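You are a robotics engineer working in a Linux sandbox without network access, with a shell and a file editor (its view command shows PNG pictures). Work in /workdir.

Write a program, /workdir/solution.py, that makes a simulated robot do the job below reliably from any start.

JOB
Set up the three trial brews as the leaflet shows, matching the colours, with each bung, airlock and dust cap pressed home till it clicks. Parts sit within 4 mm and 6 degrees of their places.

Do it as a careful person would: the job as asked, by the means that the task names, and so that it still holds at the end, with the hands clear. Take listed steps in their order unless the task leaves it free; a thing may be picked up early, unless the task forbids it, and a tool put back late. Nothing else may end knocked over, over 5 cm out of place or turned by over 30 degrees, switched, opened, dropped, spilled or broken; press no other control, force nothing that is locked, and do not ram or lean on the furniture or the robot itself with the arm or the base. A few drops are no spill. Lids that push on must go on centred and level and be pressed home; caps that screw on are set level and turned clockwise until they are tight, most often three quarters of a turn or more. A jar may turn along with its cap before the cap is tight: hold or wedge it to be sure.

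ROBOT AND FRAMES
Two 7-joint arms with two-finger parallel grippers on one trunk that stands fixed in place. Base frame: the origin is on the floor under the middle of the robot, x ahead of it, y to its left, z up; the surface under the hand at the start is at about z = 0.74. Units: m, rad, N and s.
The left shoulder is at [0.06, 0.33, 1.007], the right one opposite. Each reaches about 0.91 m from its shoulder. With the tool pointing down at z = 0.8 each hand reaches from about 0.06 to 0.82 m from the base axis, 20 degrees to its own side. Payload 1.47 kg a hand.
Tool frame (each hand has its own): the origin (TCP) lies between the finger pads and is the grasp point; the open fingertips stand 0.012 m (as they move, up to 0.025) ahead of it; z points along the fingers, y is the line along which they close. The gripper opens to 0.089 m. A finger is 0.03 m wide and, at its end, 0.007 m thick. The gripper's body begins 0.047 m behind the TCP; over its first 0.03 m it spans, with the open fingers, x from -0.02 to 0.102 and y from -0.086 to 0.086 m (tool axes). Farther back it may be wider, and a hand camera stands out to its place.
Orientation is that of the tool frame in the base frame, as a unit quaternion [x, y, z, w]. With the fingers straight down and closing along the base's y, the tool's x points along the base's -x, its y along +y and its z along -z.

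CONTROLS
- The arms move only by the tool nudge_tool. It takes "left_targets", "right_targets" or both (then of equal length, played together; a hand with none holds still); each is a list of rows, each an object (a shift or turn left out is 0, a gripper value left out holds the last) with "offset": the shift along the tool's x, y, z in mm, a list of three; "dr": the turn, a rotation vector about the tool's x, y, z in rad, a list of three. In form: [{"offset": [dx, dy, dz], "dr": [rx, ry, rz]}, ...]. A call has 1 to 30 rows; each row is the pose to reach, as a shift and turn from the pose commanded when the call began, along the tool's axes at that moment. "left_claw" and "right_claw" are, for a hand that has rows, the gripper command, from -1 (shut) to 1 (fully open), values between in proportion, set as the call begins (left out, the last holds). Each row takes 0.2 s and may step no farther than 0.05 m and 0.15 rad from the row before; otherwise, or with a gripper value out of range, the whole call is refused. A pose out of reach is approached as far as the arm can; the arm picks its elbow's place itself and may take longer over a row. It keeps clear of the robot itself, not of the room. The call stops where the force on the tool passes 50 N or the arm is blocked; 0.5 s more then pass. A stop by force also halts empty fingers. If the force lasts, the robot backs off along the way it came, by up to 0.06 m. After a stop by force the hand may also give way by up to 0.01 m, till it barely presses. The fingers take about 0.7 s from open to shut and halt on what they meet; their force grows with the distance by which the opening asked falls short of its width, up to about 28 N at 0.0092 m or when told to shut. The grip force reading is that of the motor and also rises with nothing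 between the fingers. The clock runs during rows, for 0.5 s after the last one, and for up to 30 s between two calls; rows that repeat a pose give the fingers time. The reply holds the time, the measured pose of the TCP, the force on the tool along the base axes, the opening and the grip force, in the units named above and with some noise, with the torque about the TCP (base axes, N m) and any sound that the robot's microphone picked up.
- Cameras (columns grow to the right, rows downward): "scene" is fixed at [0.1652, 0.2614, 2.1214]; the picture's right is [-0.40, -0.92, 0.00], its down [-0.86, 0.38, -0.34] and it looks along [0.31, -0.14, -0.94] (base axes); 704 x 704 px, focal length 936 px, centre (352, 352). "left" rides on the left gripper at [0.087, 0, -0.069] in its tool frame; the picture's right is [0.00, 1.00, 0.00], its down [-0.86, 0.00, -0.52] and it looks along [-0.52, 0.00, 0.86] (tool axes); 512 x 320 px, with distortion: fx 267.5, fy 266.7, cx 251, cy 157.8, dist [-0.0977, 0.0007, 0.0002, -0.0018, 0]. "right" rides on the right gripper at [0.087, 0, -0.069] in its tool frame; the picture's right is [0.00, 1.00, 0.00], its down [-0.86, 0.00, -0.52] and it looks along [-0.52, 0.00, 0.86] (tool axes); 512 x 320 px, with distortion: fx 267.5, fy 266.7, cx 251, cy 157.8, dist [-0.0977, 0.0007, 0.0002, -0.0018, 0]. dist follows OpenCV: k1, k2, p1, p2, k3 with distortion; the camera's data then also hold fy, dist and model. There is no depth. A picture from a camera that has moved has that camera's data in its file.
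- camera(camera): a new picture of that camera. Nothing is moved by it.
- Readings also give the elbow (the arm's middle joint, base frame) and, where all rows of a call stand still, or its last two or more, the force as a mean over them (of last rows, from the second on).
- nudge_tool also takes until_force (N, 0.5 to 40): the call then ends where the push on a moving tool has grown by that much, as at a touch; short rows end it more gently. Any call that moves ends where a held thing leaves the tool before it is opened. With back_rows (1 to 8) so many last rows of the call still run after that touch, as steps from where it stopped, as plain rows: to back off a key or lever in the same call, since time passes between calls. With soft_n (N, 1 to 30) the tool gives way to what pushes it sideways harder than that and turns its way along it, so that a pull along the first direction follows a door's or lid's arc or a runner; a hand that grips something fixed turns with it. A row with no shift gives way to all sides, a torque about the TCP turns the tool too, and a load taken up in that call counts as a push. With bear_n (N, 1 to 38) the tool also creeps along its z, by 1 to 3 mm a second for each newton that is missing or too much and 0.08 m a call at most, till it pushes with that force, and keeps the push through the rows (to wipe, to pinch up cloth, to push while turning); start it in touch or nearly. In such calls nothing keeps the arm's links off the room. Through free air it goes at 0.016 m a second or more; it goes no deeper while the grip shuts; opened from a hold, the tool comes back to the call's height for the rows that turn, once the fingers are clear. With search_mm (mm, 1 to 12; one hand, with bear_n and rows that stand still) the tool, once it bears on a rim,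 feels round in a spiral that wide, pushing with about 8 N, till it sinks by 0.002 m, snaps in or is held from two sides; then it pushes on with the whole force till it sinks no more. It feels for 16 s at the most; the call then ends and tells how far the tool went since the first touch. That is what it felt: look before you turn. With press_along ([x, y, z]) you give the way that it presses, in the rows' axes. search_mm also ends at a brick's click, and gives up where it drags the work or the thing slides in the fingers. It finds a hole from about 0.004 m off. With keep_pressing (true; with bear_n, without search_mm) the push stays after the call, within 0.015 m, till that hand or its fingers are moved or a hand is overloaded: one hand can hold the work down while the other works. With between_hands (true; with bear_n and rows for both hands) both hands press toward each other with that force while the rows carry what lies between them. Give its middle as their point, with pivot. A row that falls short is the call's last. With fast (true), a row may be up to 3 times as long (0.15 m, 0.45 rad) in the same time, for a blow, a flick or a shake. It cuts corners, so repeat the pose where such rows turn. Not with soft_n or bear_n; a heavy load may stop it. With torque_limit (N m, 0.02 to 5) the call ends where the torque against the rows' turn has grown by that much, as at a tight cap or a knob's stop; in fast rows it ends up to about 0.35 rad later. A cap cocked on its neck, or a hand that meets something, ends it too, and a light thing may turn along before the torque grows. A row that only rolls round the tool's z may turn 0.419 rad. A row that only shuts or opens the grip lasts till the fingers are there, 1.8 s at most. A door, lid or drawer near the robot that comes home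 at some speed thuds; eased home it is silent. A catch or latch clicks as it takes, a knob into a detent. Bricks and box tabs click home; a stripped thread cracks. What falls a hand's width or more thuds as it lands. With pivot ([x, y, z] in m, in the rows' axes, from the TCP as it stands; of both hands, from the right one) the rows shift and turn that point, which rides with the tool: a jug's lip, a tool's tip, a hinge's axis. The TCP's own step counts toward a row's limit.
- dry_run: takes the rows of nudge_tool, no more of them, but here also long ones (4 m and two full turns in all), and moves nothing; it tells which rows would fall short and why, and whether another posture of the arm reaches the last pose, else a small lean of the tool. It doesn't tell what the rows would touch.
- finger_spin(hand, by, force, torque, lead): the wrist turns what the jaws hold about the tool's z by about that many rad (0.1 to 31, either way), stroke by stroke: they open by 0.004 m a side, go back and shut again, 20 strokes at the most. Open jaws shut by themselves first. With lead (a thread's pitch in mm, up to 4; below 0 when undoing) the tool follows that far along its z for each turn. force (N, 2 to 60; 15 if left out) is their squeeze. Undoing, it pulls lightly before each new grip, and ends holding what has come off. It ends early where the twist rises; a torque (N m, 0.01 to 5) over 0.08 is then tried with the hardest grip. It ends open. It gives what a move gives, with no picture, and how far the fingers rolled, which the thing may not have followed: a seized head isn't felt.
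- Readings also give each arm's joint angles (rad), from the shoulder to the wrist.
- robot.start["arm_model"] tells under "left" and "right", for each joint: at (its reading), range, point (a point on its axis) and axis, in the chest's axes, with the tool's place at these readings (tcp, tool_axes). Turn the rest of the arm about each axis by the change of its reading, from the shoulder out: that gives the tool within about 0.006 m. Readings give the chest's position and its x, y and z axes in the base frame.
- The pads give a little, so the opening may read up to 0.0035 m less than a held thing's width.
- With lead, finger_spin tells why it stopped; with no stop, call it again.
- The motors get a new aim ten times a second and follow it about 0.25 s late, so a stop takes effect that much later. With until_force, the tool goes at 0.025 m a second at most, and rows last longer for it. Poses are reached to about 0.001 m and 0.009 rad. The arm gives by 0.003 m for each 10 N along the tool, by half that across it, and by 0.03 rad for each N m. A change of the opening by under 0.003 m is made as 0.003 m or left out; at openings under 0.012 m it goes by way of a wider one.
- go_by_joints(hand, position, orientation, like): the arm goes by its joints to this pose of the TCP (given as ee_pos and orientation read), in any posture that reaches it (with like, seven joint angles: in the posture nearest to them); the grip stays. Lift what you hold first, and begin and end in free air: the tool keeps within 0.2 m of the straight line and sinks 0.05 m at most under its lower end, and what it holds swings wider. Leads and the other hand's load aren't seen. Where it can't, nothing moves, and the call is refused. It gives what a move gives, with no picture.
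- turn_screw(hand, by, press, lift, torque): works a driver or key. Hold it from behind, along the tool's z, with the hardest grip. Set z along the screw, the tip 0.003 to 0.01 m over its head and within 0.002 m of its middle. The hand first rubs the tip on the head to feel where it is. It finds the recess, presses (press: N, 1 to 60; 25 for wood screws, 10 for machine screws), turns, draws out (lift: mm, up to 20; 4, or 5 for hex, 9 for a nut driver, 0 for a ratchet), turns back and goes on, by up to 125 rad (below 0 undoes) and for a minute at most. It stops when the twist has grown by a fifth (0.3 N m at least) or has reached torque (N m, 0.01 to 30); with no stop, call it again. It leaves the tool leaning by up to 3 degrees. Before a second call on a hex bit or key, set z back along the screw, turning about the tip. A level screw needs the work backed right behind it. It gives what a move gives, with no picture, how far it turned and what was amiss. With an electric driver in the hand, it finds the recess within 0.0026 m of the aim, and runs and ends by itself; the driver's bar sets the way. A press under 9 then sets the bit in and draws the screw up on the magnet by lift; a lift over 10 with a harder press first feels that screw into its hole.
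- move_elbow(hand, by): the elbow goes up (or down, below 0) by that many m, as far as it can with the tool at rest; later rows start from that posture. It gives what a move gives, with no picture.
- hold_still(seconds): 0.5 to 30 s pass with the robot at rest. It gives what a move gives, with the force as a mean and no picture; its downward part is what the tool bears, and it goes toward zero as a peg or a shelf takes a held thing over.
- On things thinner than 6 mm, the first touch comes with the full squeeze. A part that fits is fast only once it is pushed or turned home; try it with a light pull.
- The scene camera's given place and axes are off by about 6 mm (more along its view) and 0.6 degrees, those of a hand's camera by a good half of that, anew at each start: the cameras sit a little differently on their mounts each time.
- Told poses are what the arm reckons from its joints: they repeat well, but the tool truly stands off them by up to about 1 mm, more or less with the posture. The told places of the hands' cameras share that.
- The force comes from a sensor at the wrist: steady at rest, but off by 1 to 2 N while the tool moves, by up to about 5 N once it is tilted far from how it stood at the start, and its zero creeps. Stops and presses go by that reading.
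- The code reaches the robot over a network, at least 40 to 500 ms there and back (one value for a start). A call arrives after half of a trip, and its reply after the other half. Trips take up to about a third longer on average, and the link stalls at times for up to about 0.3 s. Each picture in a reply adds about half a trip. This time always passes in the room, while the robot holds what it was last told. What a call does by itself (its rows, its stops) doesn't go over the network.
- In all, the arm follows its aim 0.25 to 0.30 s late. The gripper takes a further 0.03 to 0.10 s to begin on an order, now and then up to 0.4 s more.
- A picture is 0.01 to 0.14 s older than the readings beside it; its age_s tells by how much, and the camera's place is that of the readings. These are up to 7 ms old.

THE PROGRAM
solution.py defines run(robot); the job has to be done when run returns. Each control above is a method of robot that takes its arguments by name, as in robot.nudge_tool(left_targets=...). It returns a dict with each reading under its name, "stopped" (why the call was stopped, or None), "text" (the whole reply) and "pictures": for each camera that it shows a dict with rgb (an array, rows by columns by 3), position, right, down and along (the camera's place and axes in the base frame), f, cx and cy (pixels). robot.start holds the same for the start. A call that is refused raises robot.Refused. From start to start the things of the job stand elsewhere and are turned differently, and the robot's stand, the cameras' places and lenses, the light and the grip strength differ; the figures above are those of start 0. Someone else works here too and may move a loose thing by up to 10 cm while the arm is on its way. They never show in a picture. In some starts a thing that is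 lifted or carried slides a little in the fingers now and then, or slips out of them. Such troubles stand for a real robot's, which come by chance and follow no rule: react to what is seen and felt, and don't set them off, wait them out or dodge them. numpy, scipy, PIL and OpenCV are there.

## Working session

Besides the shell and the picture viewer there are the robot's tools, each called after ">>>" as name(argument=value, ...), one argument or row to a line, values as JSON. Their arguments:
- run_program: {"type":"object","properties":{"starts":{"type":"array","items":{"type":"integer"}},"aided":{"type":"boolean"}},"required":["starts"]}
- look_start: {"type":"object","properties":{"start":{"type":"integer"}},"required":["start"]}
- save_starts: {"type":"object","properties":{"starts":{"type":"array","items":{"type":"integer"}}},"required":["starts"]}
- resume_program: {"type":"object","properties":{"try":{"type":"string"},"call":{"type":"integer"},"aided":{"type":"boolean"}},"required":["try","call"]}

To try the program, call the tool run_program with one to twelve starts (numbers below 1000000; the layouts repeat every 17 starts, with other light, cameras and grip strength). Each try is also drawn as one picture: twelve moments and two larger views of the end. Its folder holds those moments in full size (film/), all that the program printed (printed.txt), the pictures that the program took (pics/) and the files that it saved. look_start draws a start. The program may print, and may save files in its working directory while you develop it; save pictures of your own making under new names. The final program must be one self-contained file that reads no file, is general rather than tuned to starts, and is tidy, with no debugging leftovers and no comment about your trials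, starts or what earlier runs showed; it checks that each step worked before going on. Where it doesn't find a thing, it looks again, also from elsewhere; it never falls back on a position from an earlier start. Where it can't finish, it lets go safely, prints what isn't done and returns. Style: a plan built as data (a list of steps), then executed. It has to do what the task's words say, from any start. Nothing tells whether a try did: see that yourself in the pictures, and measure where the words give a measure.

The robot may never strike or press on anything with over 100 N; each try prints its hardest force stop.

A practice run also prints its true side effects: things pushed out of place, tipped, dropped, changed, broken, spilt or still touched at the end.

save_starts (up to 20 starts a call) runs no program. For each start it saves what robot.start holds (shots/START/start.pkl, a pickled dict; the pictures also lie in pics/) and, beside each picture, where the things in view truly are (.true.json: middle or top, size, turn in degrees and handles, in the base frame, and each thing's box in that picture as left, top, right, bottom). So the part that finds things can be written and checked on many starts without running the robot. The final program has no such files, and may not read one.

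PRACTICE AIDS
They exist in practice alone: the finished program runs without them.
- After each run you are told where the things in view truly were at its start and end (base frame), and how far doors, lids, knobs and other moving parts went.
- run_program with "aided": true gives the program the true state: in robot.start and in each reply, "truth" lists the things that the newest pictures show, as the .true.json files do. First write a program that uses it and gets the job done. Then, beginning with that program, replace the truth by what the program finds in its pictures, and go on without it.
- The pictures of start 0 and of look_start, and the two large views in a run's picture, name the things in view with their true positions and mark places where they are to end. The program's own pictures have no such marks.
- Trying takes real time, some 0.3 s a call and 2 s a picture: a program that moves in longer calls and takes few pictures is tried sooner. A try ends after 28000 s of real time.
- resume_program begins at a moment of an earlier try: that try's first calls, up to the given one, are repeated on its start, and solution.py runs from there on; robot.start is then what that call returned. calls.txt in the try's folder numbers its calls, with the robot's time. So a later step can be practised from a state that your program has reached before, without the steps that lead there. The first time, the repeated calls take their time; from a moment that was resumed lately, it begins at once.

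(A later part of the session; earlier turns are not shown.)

```bash
cd /workdir && cat src/a_geom.py src/b_kinds.py src/c_kin.py
```

```text
import contextlib
import copy
import itertools
from dataclasses import dataclass, replace
from functools import lru_cache

import cv2
import numpy as np
from scipy import ndimage
from scipy.sparse.csgraph import dijkstra
from scipy.spatial import cKDTree
from scipy.spatial.distance import cdist
from scipy.spatial.transform import Rotation


class Trouble(Exception):
    """Something didn't work out; the step is tried again."""


class NoWay(Trouble):
    """A move can't be made; nothing has happened."""


# ----------------------------------------------------------------------------------------------
# Geometry
# ----------------------------------------------------------------------------------------------
UP = np.array([0.0, 0.0, 1.0])


def norm(v):
    return np.sqrt(np.einsum("...i,...i", v, v))


def unit(v):
    v = np.asarray(v, float)
    return v / np.maximum(norm(v), 1e-12)[..., None]


def turn(vector):
    """The matrix of a rotation vector."""
    return Rotation.from_rotvec(vector).as_matrix()


def turn_of(matrix):
    """The rotation vector of a matrix."""
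    return Rotation.from_matrix(matrix).as_rotvec()


def angle_between(a, b):
    return np.arccos(np.clip(np.sum(unit(a) * unit(b), -1), -1, 1))


def heading(azimuth):
    azimuth = np.asarray(azimuth, float)
    return np.stack([np.cos(azimuth), np.sin(azimuth), np.zeros_like(azimuth)], -1)


def pose(rotation=np.eye(3), position=(0, 0, 0)):
    rotation, position = np.asarray(rotation, float), np.asarray(position, float)
    out = np.zeros(np.broadcast_shapes(rotation.shape[:-2], position.shape[:-1]) + (4, 4))
    out[..., :3, :3], out[..., :3, 3], out[..., 3, 3] = rotation, position, 1
    return out


def level(spots, height=0.0):
    """The poses of things at (x, y, yaw)."""
    spots = np.asarray(spots, float)
    return pose(turn(spots[..., 2:] * UP), spots * (1, 1, 0) + height * UP)


def shifted(frame, by):
    return pose(frame[..., :3, :3], frame[..., :3, 3] + by)


def apply(frame, points):
    """Points given in a frame (or in each of many frames), in the frame's parent."""
    if np.ndim(points) == 1:
        return frame[..., :3, :3] @ points + frame[..., :3, 3]
    return points @ np.swapaxes(frame[..., :3, :3], -1, -2) + frame[..., None, :3, 3]


def blend(start, end, share):
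    """The pose part of the way along the straight line from one pose to another."""
    swing = turn_of(start[:3, :3].T @ end[:3, :3])
    return pose(start[:3, :3] @ turn(swing * share), start[:3, 3] + share * (end[:3, 3] - start[:3, 3]))


def grid(*ranges):
    """All combinations of the values in some ranges, as rows."""
    return np.stack(np.meshgrid(*ranges, indexing="ij"), -1).reshape(-1, len(ranges))


def circle(count):
    return np.arange(count) * 2 * np.pi / count


def ramp(values, zero, one):
    return np.clip((values - zero) / (one - zero), 0, 1)


def frame_along(axis):
    """A rotation whose z is the axis; its x is level."""
    axis = unit(axis)
    side = np.cross(UP, axis) if abs(axis[2]) < 0.9999 else np.cross([0.0, 1.0, 0.0], axis)
    side = unit(side)
    return np.stack([side, np.cross(axis, side), axis], -1)


def leaning(azimuth, lean, side=1):
    """Tool axes that point down but lean towards an azimuth, with the jaws closing level.

    The camera is on the upper side for side 1 and on the lower side for side -1."""
    azimuth, lean, side = np.broadcast_arrays(azimuth, lean, side)
    z = heading(azimuth) * np.sin(lean)[..., None] - UP * np.cos(lean)[..., None]
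    y = -heading(azimuth + np.pi / 2) * side[..., None]
    return np.stack([np.cross(y, z), y, z], -1)


# ----------------------------------------------------------------------------------------------
# The things of the job. Round parts are stacks of cylinders (from, to, radius) above their foot.
# ----------------------------------------------------------------------------------------------
COLOURS = ("red", "yellow", "blue")
HANDS = ("left", "right")
TABLE, BOARD_TOP, WELL_FLOOR, HOLDER_TOP = 0.74, 0.75, 0.754, 0.78
WELLS = np.array([[-0.09, 0, 0], [0, 0, 0], [0.09, 0, 0]])          # on the holder's top
DOT_OFFSET = np.array([0.033, -0.0363, 0])                          # from a well to its coloured dot


@dataclass(frozen=True)
class Kind:
    name: str
    painted: tuple          # what shows in colour
    solid: tuple            # the outer shape
    rims: tuple = ()        # circles (height, radius) that show as edges
    walls: tuple = ()       # cylinders whose sides show as edges
    grips: tuple = ()       # cylinders that the jaws may close on, each with its use
    rests: tuple = ()       # the leans at which it can be put down, the best first
    sinks: float = 0.0      # how deep its foot goes into what is below
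    liquid: bool = False

    @property
    def height(self):
        return self.solid[-1][1]

    @property
    def radius(self):
        return max(radius for _, _, radius in self.solid)

    @property
    def size(self):
        """The radius of a ball round it."""
        return np.hypot(self.height / 2, self.radius)


FOR_ALL, FOR_UPRIGHT, FOR_SHIFTING = range(3)                       # the uses of a grip

BOTTLE = Kind("bottle",
              painted=((0.0045, 0.088, 0.0255), (0.04, 0.0795, 0.029), (0.088, 0.094, 0.024)),
              solid=((0.0, 0.094, 0.029), (0.094, 0.102, 0.025), (0.102, 0.109, 0.019), (0.109, 0.135, 0.0158)),
              rims=((0.0045, 0.0255), (0.04, 0.029), (0.0795, 0.029), (0.094, 0.024), (0.135, 0.0153)),
              walls=((0.0045, 0.04, 0.0255), (0.04, 0.0795, 0.029), (0.112, 0.128, 0.0135)),
              grips=((0.04, 0.08, 0.029, FOR_ALL), (0.116, 0.135, 0.0158, FOR_UPRIGHT)),
              rests=(0, np.pi / 2), sinks=HOLDER_TOP - WELL_FLOOR, liquid=True)
BUNG = Kind("bung",
            painted=((0.0, 0.003, 0.0092), (0.003, 0.014, 0.0105), (0.014, 0.028, 0.015)),
            solid=((0.0, 0.014, 0.0105), (0.014, 0.028, 0.015)),
            rims=((0.0, 0.009), (0.014, 0.015), (0.028, 0.015), (0.028, 0.0045)),
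            walls=((0.003, 0.014, 0.0105), (0.014, 0.028, 0.015)),
            grips=((0.014, 0.028, 0.015, FOR_ALL), (0.001, 0.014, 0.0105, FOR_SHIFTING)),
            rests=(np.pi / 2,), sinks=0.014)
AIRLOCK = Kind("airlock",
               painted=((0.0, 0.046, 0.0038), (0.020, 0.032, 0.0148), (0.045, 0.064, 0.0073)),
               solid=((0.0, 0.020, 0.004), (0.020, 0.072, 0.015)),
               rims=((0.020, 0.0148), (0.032, 0.0148), (0.064, 0.0073), (0.072, 0.0148)),
               walls=((0.0, 0.02, 0.0038), (0.020, 0.072, 0.0148), (0.045, 0.064, 0.0073)),
               grips=((0.024, 0.072, 0.015, FOR_ALL), (0.0, 0.018, 0.004, FOR_SHIFTING)),
               rests=(np.pi / 2,), sinks=0.02)
CAP = Kind("dust cap",
           painted=((0.0, 0.013, 0.018),),
           solid=((0.0, 0.013, 0.018),),
           rims=((0.0, 0.0178), (0.0125, 0.0178)),
           walls=((0.0, 0.013, 0.018),),
           grips=((0.0, 0.013, 0.018, FOR_ALL),),
           rests=(0, np.pi / 2), sinks=0.007)
DOT = Kind("dot", painted=((0.0, 0.0004, 0.0083),), solid=((0.0, 0.0004, 0.0083),))
KINDS = (BOTTLE, BUNG, AIRLOCK, CAP)


def stacked(lower, upper):
    """The shape of one part seated on another."""
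    rise = lower.height - upper.sinks

    def joined(name):
        return getattr(lower, name) + tuple((*(end + rise for end in ends), radius)
                                            for *ends, radius in getattr(upper, name))
    return Kind("brew", joined("painted"), joined("solid"), joined("rims"), joined("walls"), liquid=True)


IN_WELL = replace(BOTTLE, name="brew", painted=((BOTTLE.sinks, *BOTTLE.painted[0][1:]),) + BOTTLE.painted[1:],
                  rims=BOTTLE.rims[1:], walls=BOTTLE.walls[1:])
BREW_WITH = dict(zip(KINDS, itertools.accumulate((IN_WELL,) + KINDS[1:], stacked)))
BELOW = dict(zip(KINDS, (Kind("holder", (), ((0.0, 0.04, 0.06),)), *BREW_WITH.values())))


def distance_to(cylinders, along, across):
    """How far points lie outside a stack of cylinders (below 0: inside)."""
    nearest = np.inf
    for low, high, radius in cylinders:
        beyond, beside = np.abs(along - (low + high) / 2) - (high - low) / 2, across - radius
        outside = np.hypot(np.maximum(beyond, 0), np.maximum(beside, 0))
        nearest = np.minimum(nearest, outside + np.minimum(np.maximum(beyond, beside), 0))
    return nearest


@dataclass(eq=False)
class Part:
    kind: Kind
    colour: str
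    middle: np.ndarray
    axis: np.ndarray        # from the foot to the top

    @classmethod
    def standing(cls, kind, colour, foot, axis=UP):
        return cls(kind, colour, foot + axis * kind.height / 2, axis)

    @property
    def foot(self):
        return self.middle - self.axis * self.kind.height / 2

    @property
    def top(self):
        return self.middle + self.axis * self.kind.height / 2

    @property
    def frame(self):
        return pose(frame_along(self.axis), self.foot)

    @property
    def lean(self):
        return angle_between(self.axis, UP)

    @property
    def lowest(self):
        return min(self.foot[2] + end * self.axis[2] - radius * np.sin(self.lean)
                   for *ends, radius in self.kind.solid for end in ends)

    @property
    def highest(self):
        return max(self.foot[2] + end * self.axis[2] + radius * np.sin(self.lean)
                   for *ends, radius in self.kind.solid for end in ends)

    @property
    def shade(self):
        """The name of the colour map in which it shows."""
        return self.colour + " liquid" * self.kind.liquid

    def moved(self, frame):
        return Part(self.kind, self.colour, apply(frame, self.middle), frame[:3, :3] @ self.axis)

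    def balls(self):
        """Balls along its axis that roughly fill it."""
        steps = [(height, radius) for low, high, radius in self.kind.solid
                 for height in np.linspace(low, high, 2 + int((high - low) / radius))]
        heights, radii = np.array(steps).T
        return self.foot + heights[:, None] * self.axis, radii

    def hull(self):
        """Points round its sides."""
        middles, radii = self.balls()
        return (middles + radii[:, None] * (heading(circle(3)) @ self.frame[:3, :3].T)[np.arange(len(radii)) % 3])

    def bounds(self):
        ends = np.array([self.foot, self.top])
        return ends.min(0) - self.kind.radius, ends.max(0) + self.kind.radius

    def distance(self, points):
        along = (points - self.foot) @ self.axis
        return distance_to(self.kind.solid, along, norm(points - self.foot - along[..., None] * self.axis))

    def __str__(self):
        return f"{self.colour} {self.kind.name}"


@dataclass(eq=False)
class Box:
    frame: np.ndarray       # at its middle
    half: np.ndarray

    @classmethod
    def between(cls, low, high, frame=np.eye(4)):
        low, high = np.array(low, float), np.array(high, float)
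        return cls(frame @ pose(position=(low + high) / 2), (high - low) / 2)

    def bounds(self):
        reach = np.abs(self.frame[:3, :3]) @ self.half
        return self.frame[:3, 3] - reach, self.frame[:3, 3] + reach

    def distance(self, points):
        beyond = np.abs((points - self.frame[:3, 3]) @ self.frame[:3, :3]) - self.half
        return norm(np.maximum(beyond, 0)) + np.minimum(beyond.max(-1), 0)


@dataclass(eq=False)
class Balls:
    middles: np.ndarray
    radii: np.ndarray

    def bounds(self):
        return (self.middles - self.radii[:, None]).min(0), (self.middles + self.radii[:, None]).max(0)

    def distance(self, points):
        return (cdist(points, self.middles) - self.radii).min(1)


@dataclass(eq=False)
class Holder:
    frame: np.ndarray       # at the middle of its top
    colours: tuple          # of its wells

    def well(self, colour):
        """The middle of a well's mouth."""
        return apply(self.frame, WELLS[self.colours.index(colour)])

    def dot(self, colour):
        return Part(DOT, colour, self.well(colour) + self.frame[:3, :3] @ DOT_OFFSET, UP)

    def box(self):
        return Box.between((-0.14, -0.05, TABLE - HOLDER_TOP), (0.14, 0.05, 0), self.frame)


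def clearance(things, points, radii=0.0, enough=0.06):
    """For each row of balls: how far they all stay from the things, up to a distance that is enough."""
    flat, radii = points.reshape(-1, 3), np.broadcast_to(radii, points.shape[:-1]).ravel()
    least, reach = np.full(len(flat), enough), radii + enough
    below, above = (flat - reach[:, None]).T.copy(), (flat + reach[:, None]).T.copy()
    for thing in things:
        low, high = thing.bounds()
        near = np.flatnonzero((below[2] < high[2]) & (below[1] < high[1]) & (above[1] > low[1])
                              & (below[0] < high[0]) & (above[0] > low[0]))
        if len(near):
            least[near] = np.minimum(least[near], thing.distance(flat[near]) - radii[near])
    return least.reshape(points.shape[:-1]).min(-1)


# ----------------------------------------------------------------------------------------------
# Arm kinematics
# ----------------------------------------------------------------------------------------------
class Kinematics:
    """Forward and inverse kinematics of one arm, for many postures at once."""

    MARGIN = 0.2                                                    # kept from the joint limits
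    PULL = np.array([0.0, 0.0, 1.0, 0.0, 0.12, 0.0, 0.03])          # how much each joint prefers 0

    def __init__(self, model, chest):
        self.at = np.array(model["at"])
        self.low, self.high = np.array(model["range"]).T + [[self.MARGIN], [-self.MARGIN]]
        self.points = apply(chest, np.array(model["point"]))
        self.axes = unit(np.array(model["axis"]) @ chest[:3, :3].T)
        axes = Rotation.from_matrix(np.array(model["tool_axes"]).T).as_matrix()
        self.tool = chest @ pose(axes, model["tcp"])
        self.shoulder = self.points[0]
        self.cross = np.array([np.cross(np.eye(3), axis) for axis in self.axes])
        low, high = self.low.copy(), self.high.copy()
        low[[0, 2, 6]], high[[0, 2, 6]] = (-2.0, -0.7, 0), (2.0, 0.7, 0)
        postures = np.random.default_rng(0).uniform(low, high, (40000, 7))
        tools, points, _ = self.forward(postures)
        useful = (points[:, 3, 2] > self.shoulder[2]) & (tools[:, 0, 3] > 0.1) & (tools[:, 2, 2] < 0.4)
        self.seeds, self.seed_tools = postures[useful], tools[useful]
        self.seed_tree = cKDTree(self._key(self.seed_tools))

    @staticmethod
    def _key(tools):
        return np.hstack([tools[:, :3, 3] - 0.2 * tools[:, :3, 2], 0.2 * tools[:, :3, 2]])

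    def forward(self, postures):
        """Tool poses, and a point on each joint's axis with that axis."""
        change = np.atleast_2d(postures) - self.at
        count = len(change)
        rotation, shift = np.tile(np.eye(3), (count, 1, 1)), np.zeros((count, 3))
        points, axes = np.empty((count, 7, 3)), np.empty((count, 7, 3))
        sines, versines = np.sin(change)[..., None, None], 1 - np.cos(change)[..., None, None]
        for j, cross in enumerate(self.cross):
            points[:, j], axes[:, j] = rotation @ self.points[j] + shift, rotation @ self.axes[j]
            rotation = rotation @ (np.eye(3) + sines[:, j] * cross + versines[:, j] * (cross @ cross))
            shift = points[:, j] - rotation @ self.points[j]
        return pose(rotation, shift) @ self.tool, points, axes

    def follow(self, goals, postures, rounds=14, pull=0.0):
        """Postures near the given ones that reach the goals, and whether they do."""
        postures = np.array(postures, float)
        for left in range(rounds, -1, -1):
            tools, points, axes = self.forward(postures)
            swing = Rotation.from_matrix(goals[:, :3, :3] @ np.swapaxes(tools[:, :3, :3], 1, 2)).as_rotvec()
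            miss = np.hstack([goals[:, :3, 3] - tools[:, :3, 3], 0.25 * swing])
            if not left:
                return postures, norm(miss) < 0.001
            levers = np.cross(axes, tools[:, None, :3, 3] - points)
            jacobian = np.concatenate([levers, 0.25 * axes], 2)
            pressed = np.maximum(postures - self.high + 0.2, 0) + np.minimum(postures - self.low - 0.2, 0)
            wish = -(pull * self.PULL * postures + pressed) * (left > 4)
            miss = miss - np.einsum("nji,nj->ni", jacobian, wish)
            gram = np.swapaxes(jacobian, 1, 2) @ jacobian + 2e-4 * np.eye(6)
            step = wish + (jacobian @ np.linalg.solve(gram, miss[..., None]))[..., 0]
            step *= np.minimum(1, 0.6 / np.maximum(np.abs(step).max(1, keepdims=True), 1e-9))
            postures = np.clip(postures + step, self.low, self.high)

    def strain(self, postures):
        """How awkward postures are: twisted, near a limit, stretched or with a straight wrist."""
        _, points, axes = self.forward(postures)
        room = np.minimum(postures - self.low, self.high - postures)
        stretch = norm(points[:, 4] - self.shoulder)
        straight = np.abs(np.sum(axes[:, 4] * axes[:, 6], 1))
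        return (0.5 * (self.PULL * postures ** 2).sum(1) + 2 * np.maximum(0.4 - room, 0).sum(1)
                + 30 * np.maximum(stretch - 0.605, 0) + 15 * np.maximum(straight - 0.95, 0)
                + 10 * np.maximum(self.shoulder[2] + 0.03 - points[:, 3, 2], 0))

    def solve(self, goals, tries=3):
        """For each goal: the least awkward posture and its strain, infinite if there is none."""
        _, nearest = self.seed_tree.query(self._key(goals), tries)
        nearest, many = nearest.ravel(), np.repeat(goals, tries, 0)
        seeds, tools = self.seeds[nearest], self.seed_tools[nearest]
        sense = np.sign(self.axes[6] @ self.tool[:3, 2])
        seeds[:, 6] = sense * np.arctan2(np.sum(many[:, :3, 0] * tools[:, :3, 1], 1),
                                         np.sum(many[:, :3, 0] * tools[:, :3, 0], 1))
        postures, reached = self.follow(many, seeds, pull=0.7)
        strain = np.where(reached, self.strain(postures), np.inf).reshape(-1, tries)
        rows, best = np.arange(len(goals)), strain.argmin(1)
        return postures.reshape(-1, tries, 7)[rows, best], strain[rows, best]
```

```bash
cd /workdir && cat src/d_view.py src/e_fit.py
```

```text
# ----------------------------------------------------------------------------------------------
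# Hand cameras
# ----------------------------------------------------------------------------------------------
RAY_NOISE = 0.0011                                                  # rad, of a feature in a picture


class Camera:
    """The lens of a hand camera, and how far it truly sits from its told place."""

    def __init__(self, picture, tool):
        self.focal = np.array([picture["f"], picture.get("fy", picture["f"])])
        self.middle = np.array([picture["cx"], picture["cy"]])
        self.dist = np.array(picture.get("dist", np.zeros(5)), float)
        self.shape = picture["rgb"].shape[:2]
        self.on_tool = np.linalg.inv(tool) @ self.told(picture)
        self.error = np.zeros(6)
        self.table_colour = np.array([125.0, 133.0, 100.0])
        self.sights = self.sight(np.indices(self.shape)[::-1].reshape(2, -1).T).reshape(*self.shape, 3)

    @staticmethod
    def told(picture):
        axes = np.array([picture["right"], picture["down"], picture["along"]]).T
        return pose(Rotation.from_matrix(axes).as_matrix(), picture["position"])

    def correction(self):
        return pose(turn(self.error[3:]), self.error[:3])

    def sight(self, pixels):
        """The directions of pixels, in the camera's frame."""
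        matrix = np.array([[self.focal[0], 0, self.middle[0]], [0, self.focal[1], self.middle[1]], [0, 0, 1]])
        flat = cv2.undistortPointsIter(np.array(pixels, float).reshape(-1, 1, 2), matrix, self.dist, None, None,
                                       (cv2.TERM_CRITERIA_COUNT, 20, 0))[:, 0]
        return unit(np.c_[flat, np.ones(len(flat))])

    def pixels(self, points):
        """The pixels of points in the camera's frame; far off the picture where they are out of view."""
        depth = np.maximum(points[..., 2], 1e-6)
        x, y = points[..., 0] / depth, points[..., 1] / depth
        r2 = np.minimum(x * x + y * y, 2.2)
        k1, k2, p1, p2, k3 = self.dist
        radial = 1 + r2 * (k1 + r2 * (k2 + r2 * k3))
        x, y = np.clip(x, -3, 3), np.clip(y, -3, 3)
        bent = np.stack([x * radial + 2 * p1 * x * y + p2 * (r2 + 2 * x * x),
                         y * radial + p1 * (r2 + 2 * y * y) + 2 * p2 * x * y], -1)
        return bent * self.focal + self.middle


def sample(image, pixels):
    """Interpolated values of a picture; zero outside it."""
    flat = pixels.reshape(-1, 2).astype(np.float32)
    rows = np.vstack([flat, np.zeros((-len(flat) % 1024, 2), np.float32)]).reshape(-1, 1024, 2)
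    if not len(flat):
        return np.zeros(pixels.shape[:-1] + image.shape[2:], np.float32)
    values = cv2.remap(image, rows, None, cv2.INTER_LINEAR).reshape(-1, *image.shape[2:])
    return values[:len(flat)].reshape(pixels.shape[:-1] + image.shape[2:])


def fingertip(gap):
    """How far the fingertips stand ahead of the TCP at an opening."""
    return np.sqrt(0.055 ** 2 - (gap / 2 - 0.009) ** 2) - 0.0299


def finger_boxes(gap):
    """Both fingers as boxes (low corner, high corner) in the tool frame: ends, shanks and links."""
    tip, face = fingertip(gap), gap / 2
    one = [((-0.016, face, tip - 0.016), (0.016, face + 0.007, tip)),
           ((-0.016, face, tip - 0.042), (0.016, face + 0.012, tip - 0.016)),
           ((-0.015, face, tip - 0.060), (0.015, face + 0.026, tip - 0.042)),
           ((-0.009, face + 0.015, tip - 0.085), (0.009, face + 0.043, tip - 0.056))]
    return one + [((a[0], -b[1], a[2]), (b[0], -a[1], b[2])) for a, b in one]


class View:
    """One picture of a hand camera."""

    def __init__(self, camera, picture, tool, gap):
        self.camera, self.gap, self.raw = camera, gap, picture["rgb"]
        self.told = Camera.told(picture)
        self.on_tool = np.linalg.inv(tool) @ self.told
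        self.settle()

    def settle(self):
        """Takes up the camera's correction, and marks what the fingers leave open to view."""
        self.frame, self.tool = self.told @ self.camera.correction(), self.told @ np.linalg.inv(self.camera.on_tool)
        self.eye = self.frame[:3, 3]
        hidden = np.zeros(self.camera.shape, np.uint8)
        for low, high in finger_boxes(self.gap):
            if high[2] > -0.04:
                corners = grid(*zip(np.maximum(low, [-1, -1, -0.05]), high))
                outline = cv2.convexHull(self.project(apply(self.tool, corners)).round().astype(np.int32))
                cv2.fillConvexPoly(hidden, outline, 1)
        self.open = 1 - cv2.dilate(hidden, np.ones((7, 7), np.uint8)).astype(np.float32)

    def paint(self):
        """Makes maps of the colours that matter and of the edges, with the light's cast and brightness taken out."""
        rgb = cv2.GaussianBlur(self.raw.astype(np.float32), (0, 0), 0.6)
        rgb *= np.array([0.9, 1.0, 0.72], np.float32) / self.camera.table_colour.astype(np.float32)
        light = rgb.sum(2)
        r, g, b = np.moveaxis((rgb + 0.02) / (light[..., None] + 0.06), 2, 0)
        lit = ramp(light, 0.3, 0.55)
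        maps = {"red": ramp(r - 2 * g + b, 0.07, 0.21) * lit,
                "yellow": ramp(g - b, 0.16, 0.27) * ramp(r - g, -0.04, 0.04) * lit,
                "blue": ramp(b - r, -0.06, 0.16) * ramp(light, 0.2, 0.4),
                "glass": ramp(g - r, 0.045, 0.085) * ramp(b - g, 0.0, -0.03),
                "green": ramp(r - 2 * g + b, -0.09, -0.12) * ramp(r - g, 0.01, -0.01) * lit,
                "white": ramp(r - 2 * g + b, -0.115, -0.085) * ramp(np.abs(r - g - 0.01), 0.05, 0.035)
                * ramp(light, 1.2, 1.8)}
        brown = ramp(r - g, 0.04, 0.09) * ramp(g - b, 0.02, 0.05) * (1 - maps["red"]) * (1 - maps["yellow"])
        maps["wood"] = brown * ramp(light, 1.5, 2.0) * ramp(g - b, 0.08, 0.11)
        maps["dark wood"] = brown - maps["wood"]
        plum = np.maximum(ramp(g - b - 0.55 * (r - g), 0.025, 0.0), 0.6 * ramp(g - b, 0.12, 0.09) * ramp(light, 1.4, 1.1))
        maps["red liquid"] = ramp(r - g, 0.17, 0.29) * ramp(light, 0.7, 1.0) * ramp(g - b, 0.01, 0.04)
        maps["yellow liquid"] = maps["yellow"]
        maps["blue liquid"] = np.maximum(maps["blue"], plum * ramp(r - g, 0.0, 0.04) * ramp(light, 1.7, 1.3) * lit)
        self.maps = {name: (255 * values).astype(np.uint8) for name, values in maps.items()}
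        down, right = np.gradient(np.log(cv2.GaussianBlur(rgb, (0, 0), 0.5) + 0.15), axis=(0, 1))
        tensor = np.stack([(right * right).sum(2), (right * down).sum(2), (down * down).sum(2)], -1)
        strength = np.sqrt(tensor[..., 0] + tensor[..., 2])[..., None] + 1e-6
        self.edges = (10000 * tensor / (strength * (strength + 0.08))).astype(np.int16)     # xx, xy, yy

    def map(self, name):
        return self.maps[name] / np.float32(255)

    def project(self, points):
        return self.camera.pixels((points - self.eye) @ self.frame[:3, :3])

    def rays(self, pixels):
        return self.camera.sight(pixels) @ self.frame[:3, :3].T


def matched_rays(views):
    """Features seen in two views, as (first view, second view, directions in each)."""
    sift, matcher, found = cv2.SIFT_create(900, contrastThreshold=0.012), cv2.BFMatcher(), []
    for view in views:
        grey = cv2.cvtColor(view.raw, cv2.COLOR_RGB2GRAY)
        grey = cv2.convertScaleAbs(cv2.GaussianBlur(grey, (0, 0), 0.5), alpha=120 / max(np.median(grey), 20))
        clear = cv2.erode(view.open.astype(np.uint8), np.ones((21, 21), np.uint8))
        keys, described = sift.detectAndCompute(grey, clear)
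        pixels = np.array([key.pt for key in keys]).reshape(-1, 2) - 0.25
        found.append((pixels, described))
    pairs = []
    for i, j in itertools.combinations(range(len(views)), 2):
        if min(len(found[i][0]), len(found[j][0])) < 2 or norm(views[i].eye - views[j].eye) < 0.03:
            continue
        good = [(a.queryIdx, a.trainIdx) for a, b in matcher.knnMatch(found[i][1], found[j][1], k=2)
                if a.distance < 0.78 * b.distance]
        if not good:
            continue
        one, two = (views[k].camera.sight(found[k][0][index]) for k, index in zip((i, j), np.array(good).T))
        points, miss = meeting(views[i].frame, one, views[j].frame, two)
        near = (np.abs(miss) < 0.04) & (points[:, 2] > 0.6) & (points[:, 2] < 1.05) & (norm(points[:, :2]) < 1.3)
        if near.sum() >= 4:
            pairs.append((i, j, one[near], two[near]))
    return pairs


def meeting(frame_one, one, frame_two, two):
    """Where pairs of rays meet, and by what angle they miss each other."""
    one, two = one @ frame_one[:3, :3].T, two @ frame_two[:3, :3].T
    base = frame_two[:3, 3] - frame_one[:3, 3]
    across = np.cross(one, two)
    reach = np.sum(np.cross(base, two) * across, 1) / np.maximum(np.sum(across * across, 1), 1e-9)
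    miss = across @ base / np.sqrt(norm(np.cross(base, one)) ** 2 + norm(np.cross(base, two)) ** 2)
    return frame_one[:3, 3] + one * reach[:, None], miss


def calibrate(views):
    """Finds how the cameras truly sit on their mounts, and how they show the table's colour."""
    pairs, cameras = matched_rays(views), list({id(view.camera): view.camera for view in views}.values())
    owner = [cameras.index(view.camera) for view in views]
    doubt = np.r_[np.tile([0.004] * 3 + [0.006] * 3, len(cameras)), np.tile([0.0004] * 3 + [0.0008] * 3, len(views))]
    spread = np.kron(np.c_[np.eye(len(cameras))[owner], np.eye(len(views))], np.eye(6))
    errors, probes = np.zeros(len(doubt)), np.vstack([np.zeros(6), 1e-6 * np.eye(6)])
    for scale in (20, 8, 4, 2, 1.5, 1.5):
        frames = [view.told @ pose(turn(error[3:] + probes[:, 3:]), error[:3] + probes[:, :3])
                  for view, error in zip(views, (spread @ errors).reshape(-1, 6))]
        normal, pull = np.zeros((len(spread), len(spread))), np.zeros(len(spread))
        for i, j, one, two in pairs:
            _, miss = meeting(frames[i][0], one, frames[j][0], two)
            slopes = np.array([meeting(frame, one, frames[j][0], two)[1] for frame in frames[i][1:]]
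                              + [meeting(frames[i][0], one, frame, two)[1] for frame in frames[j][1:]])
            slopes, miss = (slopes - miss) / 1e-6 / RAY_NOISE, miss / RAY_NOISE
            weight = 1 / (1 + (miss / scale) ** 2) ** 2
            own = np.r_[6 * i:6 * i + 6, 6 * j:6 * j + 6]
            normal[np.ix_(own, own)] += (slopes * weight) @ slopes.T
            pull[own] += slopes @ (weight * miss)
        errors -= np.linalg.solve(spread.T @ normal @ spread + np.diag(doubt ** -2.0),
                                  spread.T @ pull + errors / doubt ** 2)
    for camera, error in zip(cameras, errors.reshape(-1, 6)):
        camera.error = error
        own = [view for view in views if view.camera is camera]
        mounts = np.array([view.on_tool for view in own])
        camera.on_tool = pose(Rotation.from_matrix(mounts[:, :3, :3]).mean().as_matrix(), mounts[:, :3, 3].mean(0))
        pixels = np.concatenate([view.raw[view.open > 0][::7] for view in own]).astype(float)
        red, green, blue = pixels.T
        camera.table_colour = np.median(pixels[(green > 0.95 * red) & (green > 1.15 * blue) & (green > 60)], 0)
    for view in views:
        view.settle()
        view.paint()


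# ----------------------------------------------------------------------------------------------
# Fitting round parts to pictures. A freedom has a row for each way that a part may be off:
# a likely shift of its middle and of its axis.
# ----------------------------------------------------------------------------------------------
LOOSE = np.diag([0.02, 0.02, 0.02, 0.5, 0.5, 0.5])
UNTURNED, SLIDING = LOOSE[:3], LOOSE[:2]


def displaced(part, freedom, amounts):
    change = amounts @ freedom
    return part.middle + change[..., :3], unit(part.axis + change[..., 3:])


def outline_distance(eyes, rays, feet, axes, cylinders):
    """How far rays pass outside the outline of a round part (below 0: inside), for each of many poses."""
    feet, axes = np.atleast_2d(feet), np.atleast_2d(axes)
    moments = np.cross(eyes, rays)
    cosine = axes @ rays.T
    sine = np.sqrt(np.maximum(1 - cosine ** 2, 1e-8))
    across = np.abs(axes @ moments.T - np.cross(axes, feet) @ rays.T) / sine
    foot_on_rays = np.cross(rays, moments)
    along = (axes @ foot_on_rays.T - np.sum(axes * feet, 1)[:, None] + cosine * (feet @ rays.T)) / sine
    nearest = np.inf
    for low, high, radius in cylinders:
        beyond = np.abs(along - (low + high) / 2 * sine) - (high - low) / 2 * sine
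        thin = np.maximum(radius * np.abs(cosine), 1e-4)
        u, v = np.maximum(beyond, 1e-7) / thin, across / radius
        size = np.sqrt(u * u + v * v)
        rim = size * (size - 1) / np.sqrt((u / thin) ** 2 + (v / radius) ** 2)
        end = np.where(beyond > 0, rim, beyond - thin * np.sqrt(np.maximum(1 - v * v, 0)))
        nearest = np.minimum(nearest, np.maximum(end, across - radius))
    return nearest


def window(view, point, radius):
    """The rows and columns of a view round a point."""
    middle = view.project(point)
    half = 1.25 * radius * view.camera.focal[0] / max((point - view.eye) @ view.frame[:3, 2], 0.04)
    low = np.clip(middle - half, 0, view.camera.shape[::-1]).astype(int)
    high = np.clip(middle + half + 1, 0, view.camera.shape[::-1]).astype(int)
    return slice(low[1], high[1]), slice(low[0], high[0])


def drawn(view, part, cylinders):
    """A window round a part, and the distance of its pixels from the outline of some of its cylinders."""
    where = window(view, part.middle, part.kind.size + 0.008)
    rays = view.camera.sights[where] @ view.frame[:3, :3].T
    distance = outline_distance(view.eye, rays.reshape(-1, 3), part.foot, part.axis, cylinders)
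    return where, distance.reshape(rays.shape[:2])


def likeness(views, part):
    """From 0 to 1: how well a part's colour fills its outline and stops there. Some views may be blocked."""
    scores = []
    for view in views:
        where, distance = drawn(view, part, part.kind.painted)
        seen, colour, inside = view.open[where], view.maps[part.shade][where] / 255, distance < 0
        if np.sum(seen * inside) > 0.4 * inside.sum():
            around = np.sum(seen * colour * ~inside * (distance < 0.005))
            scores.append(np.sum(seen * inside * colour) / (np.sum(seen * inside) + around))
    return np.mean(sorted(scores)[len(scores) // 4:]) if scores else 0.0


def outline_edges(view, part, search):
    """Rays through the colour's edges that lie within some distance of the part's outline."""
    where, distance = drawn(view, part, part.kind.painted)
    if min(distance.shape) < 3:
        return np.zeros((0, 3))
    slope = np.stack(np.gradient(distance)[::-1], -1)
    steep = np.maximum(norm(slope), 1e-9)
    on = (np.abs(distance) < 0.5 * steep) & (steep < 2 * np.median(steep))
    if not on.any():
        return np.zeros((0, 3))
    normals = unit(slope[on])
    pixels = np.argwhere(on)[:, ::-1] + (where[1].start, where[0].start) - normals * (distance / steep)[on, None]
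    span = np.clip(search * view.camera.focal[0] / norm(part.middle - view.eye), 2.0, 16.0)
    steps = np.arange(-round(span) - 3, round(span) + 3.1, 0.5)
    lines = pixels[:, None] + steps[:, None] * normals[:, None]
    colour = sample(view.map(part.shade), lines)
    fall = -ndimage.gaussian_filter1d(colour, 2.0, axis=1, order=1, mode="nearest")
    fall *= ndimage.minimum_filter1d(sample(view.open, lines), 7, axis=1) > 0.9
    rows, peak = np.arange(len(lines)), (fall * np.exp(-0.5 * (steps / span) ** 2))[:, 5:-5].argmax(1) + 5
    found = (colour[rows, peak - 5] - colour[rows, peak + 5] > 0.4) & (fall[rows, peak] > 0.04)
    change = norm(ndimage.gaussian_filter1d(sample(np.sqrt(view.raw, dtype=np.float32), lines), 1.2, axis=1, order=1, mode="nearest"))
    near = peak[:, None] + np.arange(-4, 5)
    weight = (change[rows[:, None], near] * np.sqrt(np.maximum(fall[rows[:, None], near], 0))) ** 3 + 1e-18
    offset = np.sum(weight * steps[near], 1) / weight.sum(1)
    edges = (pixels + offset[:, None] * normals)[found]
    return view.rays(edges) if len(edges) else np.zeros((0, 3))


def fit_outline(views, part, freedom=LOOSE, search=0.005):
    """Moves a part onto the edges of its colour."""
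    amounts, probes = np.zeros(len(freedom)), 1e-3 * np.eye(len(freedom) + 1, len(freedom), -1)
    for reach in (search, search * 0.6, 0.002, 0.001):
        now = Part(part.kind, part.colour, *displaced(part, freedom, amounts))
        edges = [outline_edges(view, now, reach) for view in views]
        if sum(map(len, edges)) < 12:
            break
        rays = np.concatenate(edges)
        eyes = np.concatenate([np.tile(view.eye, (len(found), 1)) for view, found in zip(views, edges)])
        noise = 0.0001 + 0.002 * norm(eyes - now.middle)
        steepest = 2 * (norm(freedom[:, :3]) + part.kind.size * norm(freedom[:, 3:])) / noise[:, None]
        for _ in range(4):
            middles, axes = displaced(part, freedom, amounts + probes)
            miss = outline_distance(eyes, rays, middles - axes * part.kind.height / 2, axes, part.kind.painted) / noise
            slopes = np.clip((miss[1:] - miss[0]).T / 1e-3, -steepest, steepest)
            weight = 0.1 / (1 + (miss[0] / np.maximum(1.2, 0.5 * reach / noise)) ** 2) ** 2
            amounts = amounts - np.linalg.solve(slopes.T @ (weight[:, None] * slopes) + np.eye(len(freedom)),
                                                slopes.T @ (weight * miss[0]) + amounts)
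    return Part(part.kind, part.colour, *displaced(part, freedom, amounts))


def edges_of(view, part):
    """Points on the rims and sides of a part that a view shows, with their pixels and their normals in the picture."""
    eye = apply(np.linalg.inv(part.frame), view.eye)
    spacing, points, ways = 0.012 * norm(view.eye - part.middle), [], []
    for height, radius in part.kind.rims:
        angles = circle(int(7 * radius / spacing) + 4)
        points.append(heading(angles) * radius + UP * height)
        ways.append(heading(angles + np.pi / 2))
    for (low, high, radius), side in itertools.product(part.kind.walls, (-1, 1)):
        angle = np.arctan2(eye[1], eye[0]) + side * np.arccos(min(radius / norm(eye[:2]), 1))
        heights = np.linspace(low, high, int((high - low) * norm(unit(eye)[:2]) / spacing) + 2)[1:-1]
        points.append(heading(angle) * radius + UP * heights[:, None])
        ways.append(np.tile(UP, (len(heights), 1)))
    points, ways = np.concatenate(points), np.concatenate(ways)
    sights = points[:, None] + unit(eye - points)[:, None] * np.arange(0.002, 0.07, 0.002)[:, None]
    shown = distance_to(part.kind.painted, sights[..., 2], norm(sights[..., :2])).min(1) > -0.0004
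    points, ways = apply(part.frame, points[shown]), ways[shown] @ part.frame[:3, :3].T
    pixels = view.project(points)
    normals = unit(view.project(points + 1e-4 * ways) - pixels)[:, ::-1] * (1, -1)
    seen = sample(view.open, pixels) > 0.9
    return points[seen], pixels[seen], normals[seen]


def edge_profiles(views, part, freedom, steps):
    """How edge-like the pictures are at some steps across a part's edges, and how far these move with each freedom."""
    profiles, slopes = [], []
    for view in views:
        points, pixels, normals = edges_of(view, part)
        moves = freedom[:, None, :3] + np.cross(np.cross(part.axis, freedom[:, 3:])[:, None], points - part.middle)
        slopes.append(np.sum((view.project(points + 0.01 * moves) - pixels) * normals, -1) / 0.01)
        lines, (x, y) = pixels[:, None] + steps[:, None] * normals[:, None], normals.T
        across = np.einsum("nsk,kn->ns", sample(view.edges, lines), np.array([x * x, 2 * x * y, y * y]) / 10000)
        profiles.append(across * sample(view.open, lines))
    return np.concatenate(profiles).astype(np.float32), np.concatenate(slopes, 1).astype(np.float32)


def edge_support(views, part):
    """From 0 to 1: how much better a part's edges lie on edges of any colour than lines a little beside them."""
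    profiles, _ = edge_profiles(views, part, SLIDING, np.array([0.0, -5, -3, 3, 5]))
    return np.sum(profiles[:, 0] - profiles[:, 1:].mean(1)) / max(len(profiles), 30)


def fit_edges(views, part, freedom, stickiness=0.006):
    """Moves a part onto edges of any colour; it stays where it is unless that fits clearly worse."""
    random, amounts = np.random.default_rng(0), np.zeros(len(freedom))
    for spreads in ((1.0, 0.3, 0.15), (0.2, 0.1, 0.05), (0.04, 0.02, 0.01, 0.005)):
        now = Part(part.kind, part.colour, *displaced(part, freedom, amounts))
        spacing = 0.5 if spreads[0] == 1 else 0.2
        profiles, slopes = edge_profiles(views, now, freedom, spacing * np.arange(-60, 61))
        profiles[:, (0, -1)] = 0
        best, starts = np.zeros((1, len(freedom))), 121 * np.arange(len(profiles))
        for spread in spreads:
            count = 40 * 3 ** min(len(freedom), 4) if spread == 1 else 300
            tried = np.vstack([best, best[np.arange(count) % len(best)] + spread * random.normal(size=(count, len(freedom)))
                               * np.linspace(0.3, 1.3, count)[:, None]])
            places = np.clip(np.float32(tried / spacing) @ slopes + np.float32(60.5), 0, 120).astype(np.int32)
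            support = profiles.ravel()[places + starts].sum(1) / max(len(profiles), 30)
            best = tried[np.argsort(stickiness * np.log1p(norm((amounts + tried) / 0.2) ** 2) - support)[:10]]
        amounts = amounts + best[0]
    return Part(part.kind, part.colour, *displaced(part, freedom, amounts))


def fit_in_hand(view, held):
    """A part in the jaws as a view shows it, in the tool frame. Unless it has clearly slid, it is only trimmed."""
    part, jaws = held.moved(view.tool), view.tool[:3, 1]
    if part.kind == BUNG:
        squash = np.eye(3) + (min(view.gap / 0.0305, 1) - 1) * np.outer(jaws, jaws)
        view = copy.copy(view)
        view.eye = part.middle + np.linalg.solve(squash, view.eye - part.middle)
        view.frame = pose(squash @ view.frame[:3, :3], view.eye)
    sight, lever = unit(part.middle - view.eye), part.middle - apply(view.tool, 0.012 * UP)
    ways = np.array([np.r_[np.cross(jaws, sight), 0, 0, 0], np.r_[jaws, 0, 0, 0],
                     np.r_[np.cross(jaws, lever), np.cross(jaws, part.axis)], np.r_[sight, 0, 0, 0]])
    trimmed = fit_edges([view], part, ways[:3] * np.array([[0.0015], [0.0005], [0.02]]))
    slid = fit_edges([view], part, ways * np.array([[0.006], [0.0005], [0.15], [0.005]]), 0.003)
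    best = slid if edge_support([view], slid) > edge_support([view], trimmed) + 0.08 else trimmed
    return best.moved(np.linalg.inv(view.tool))
```

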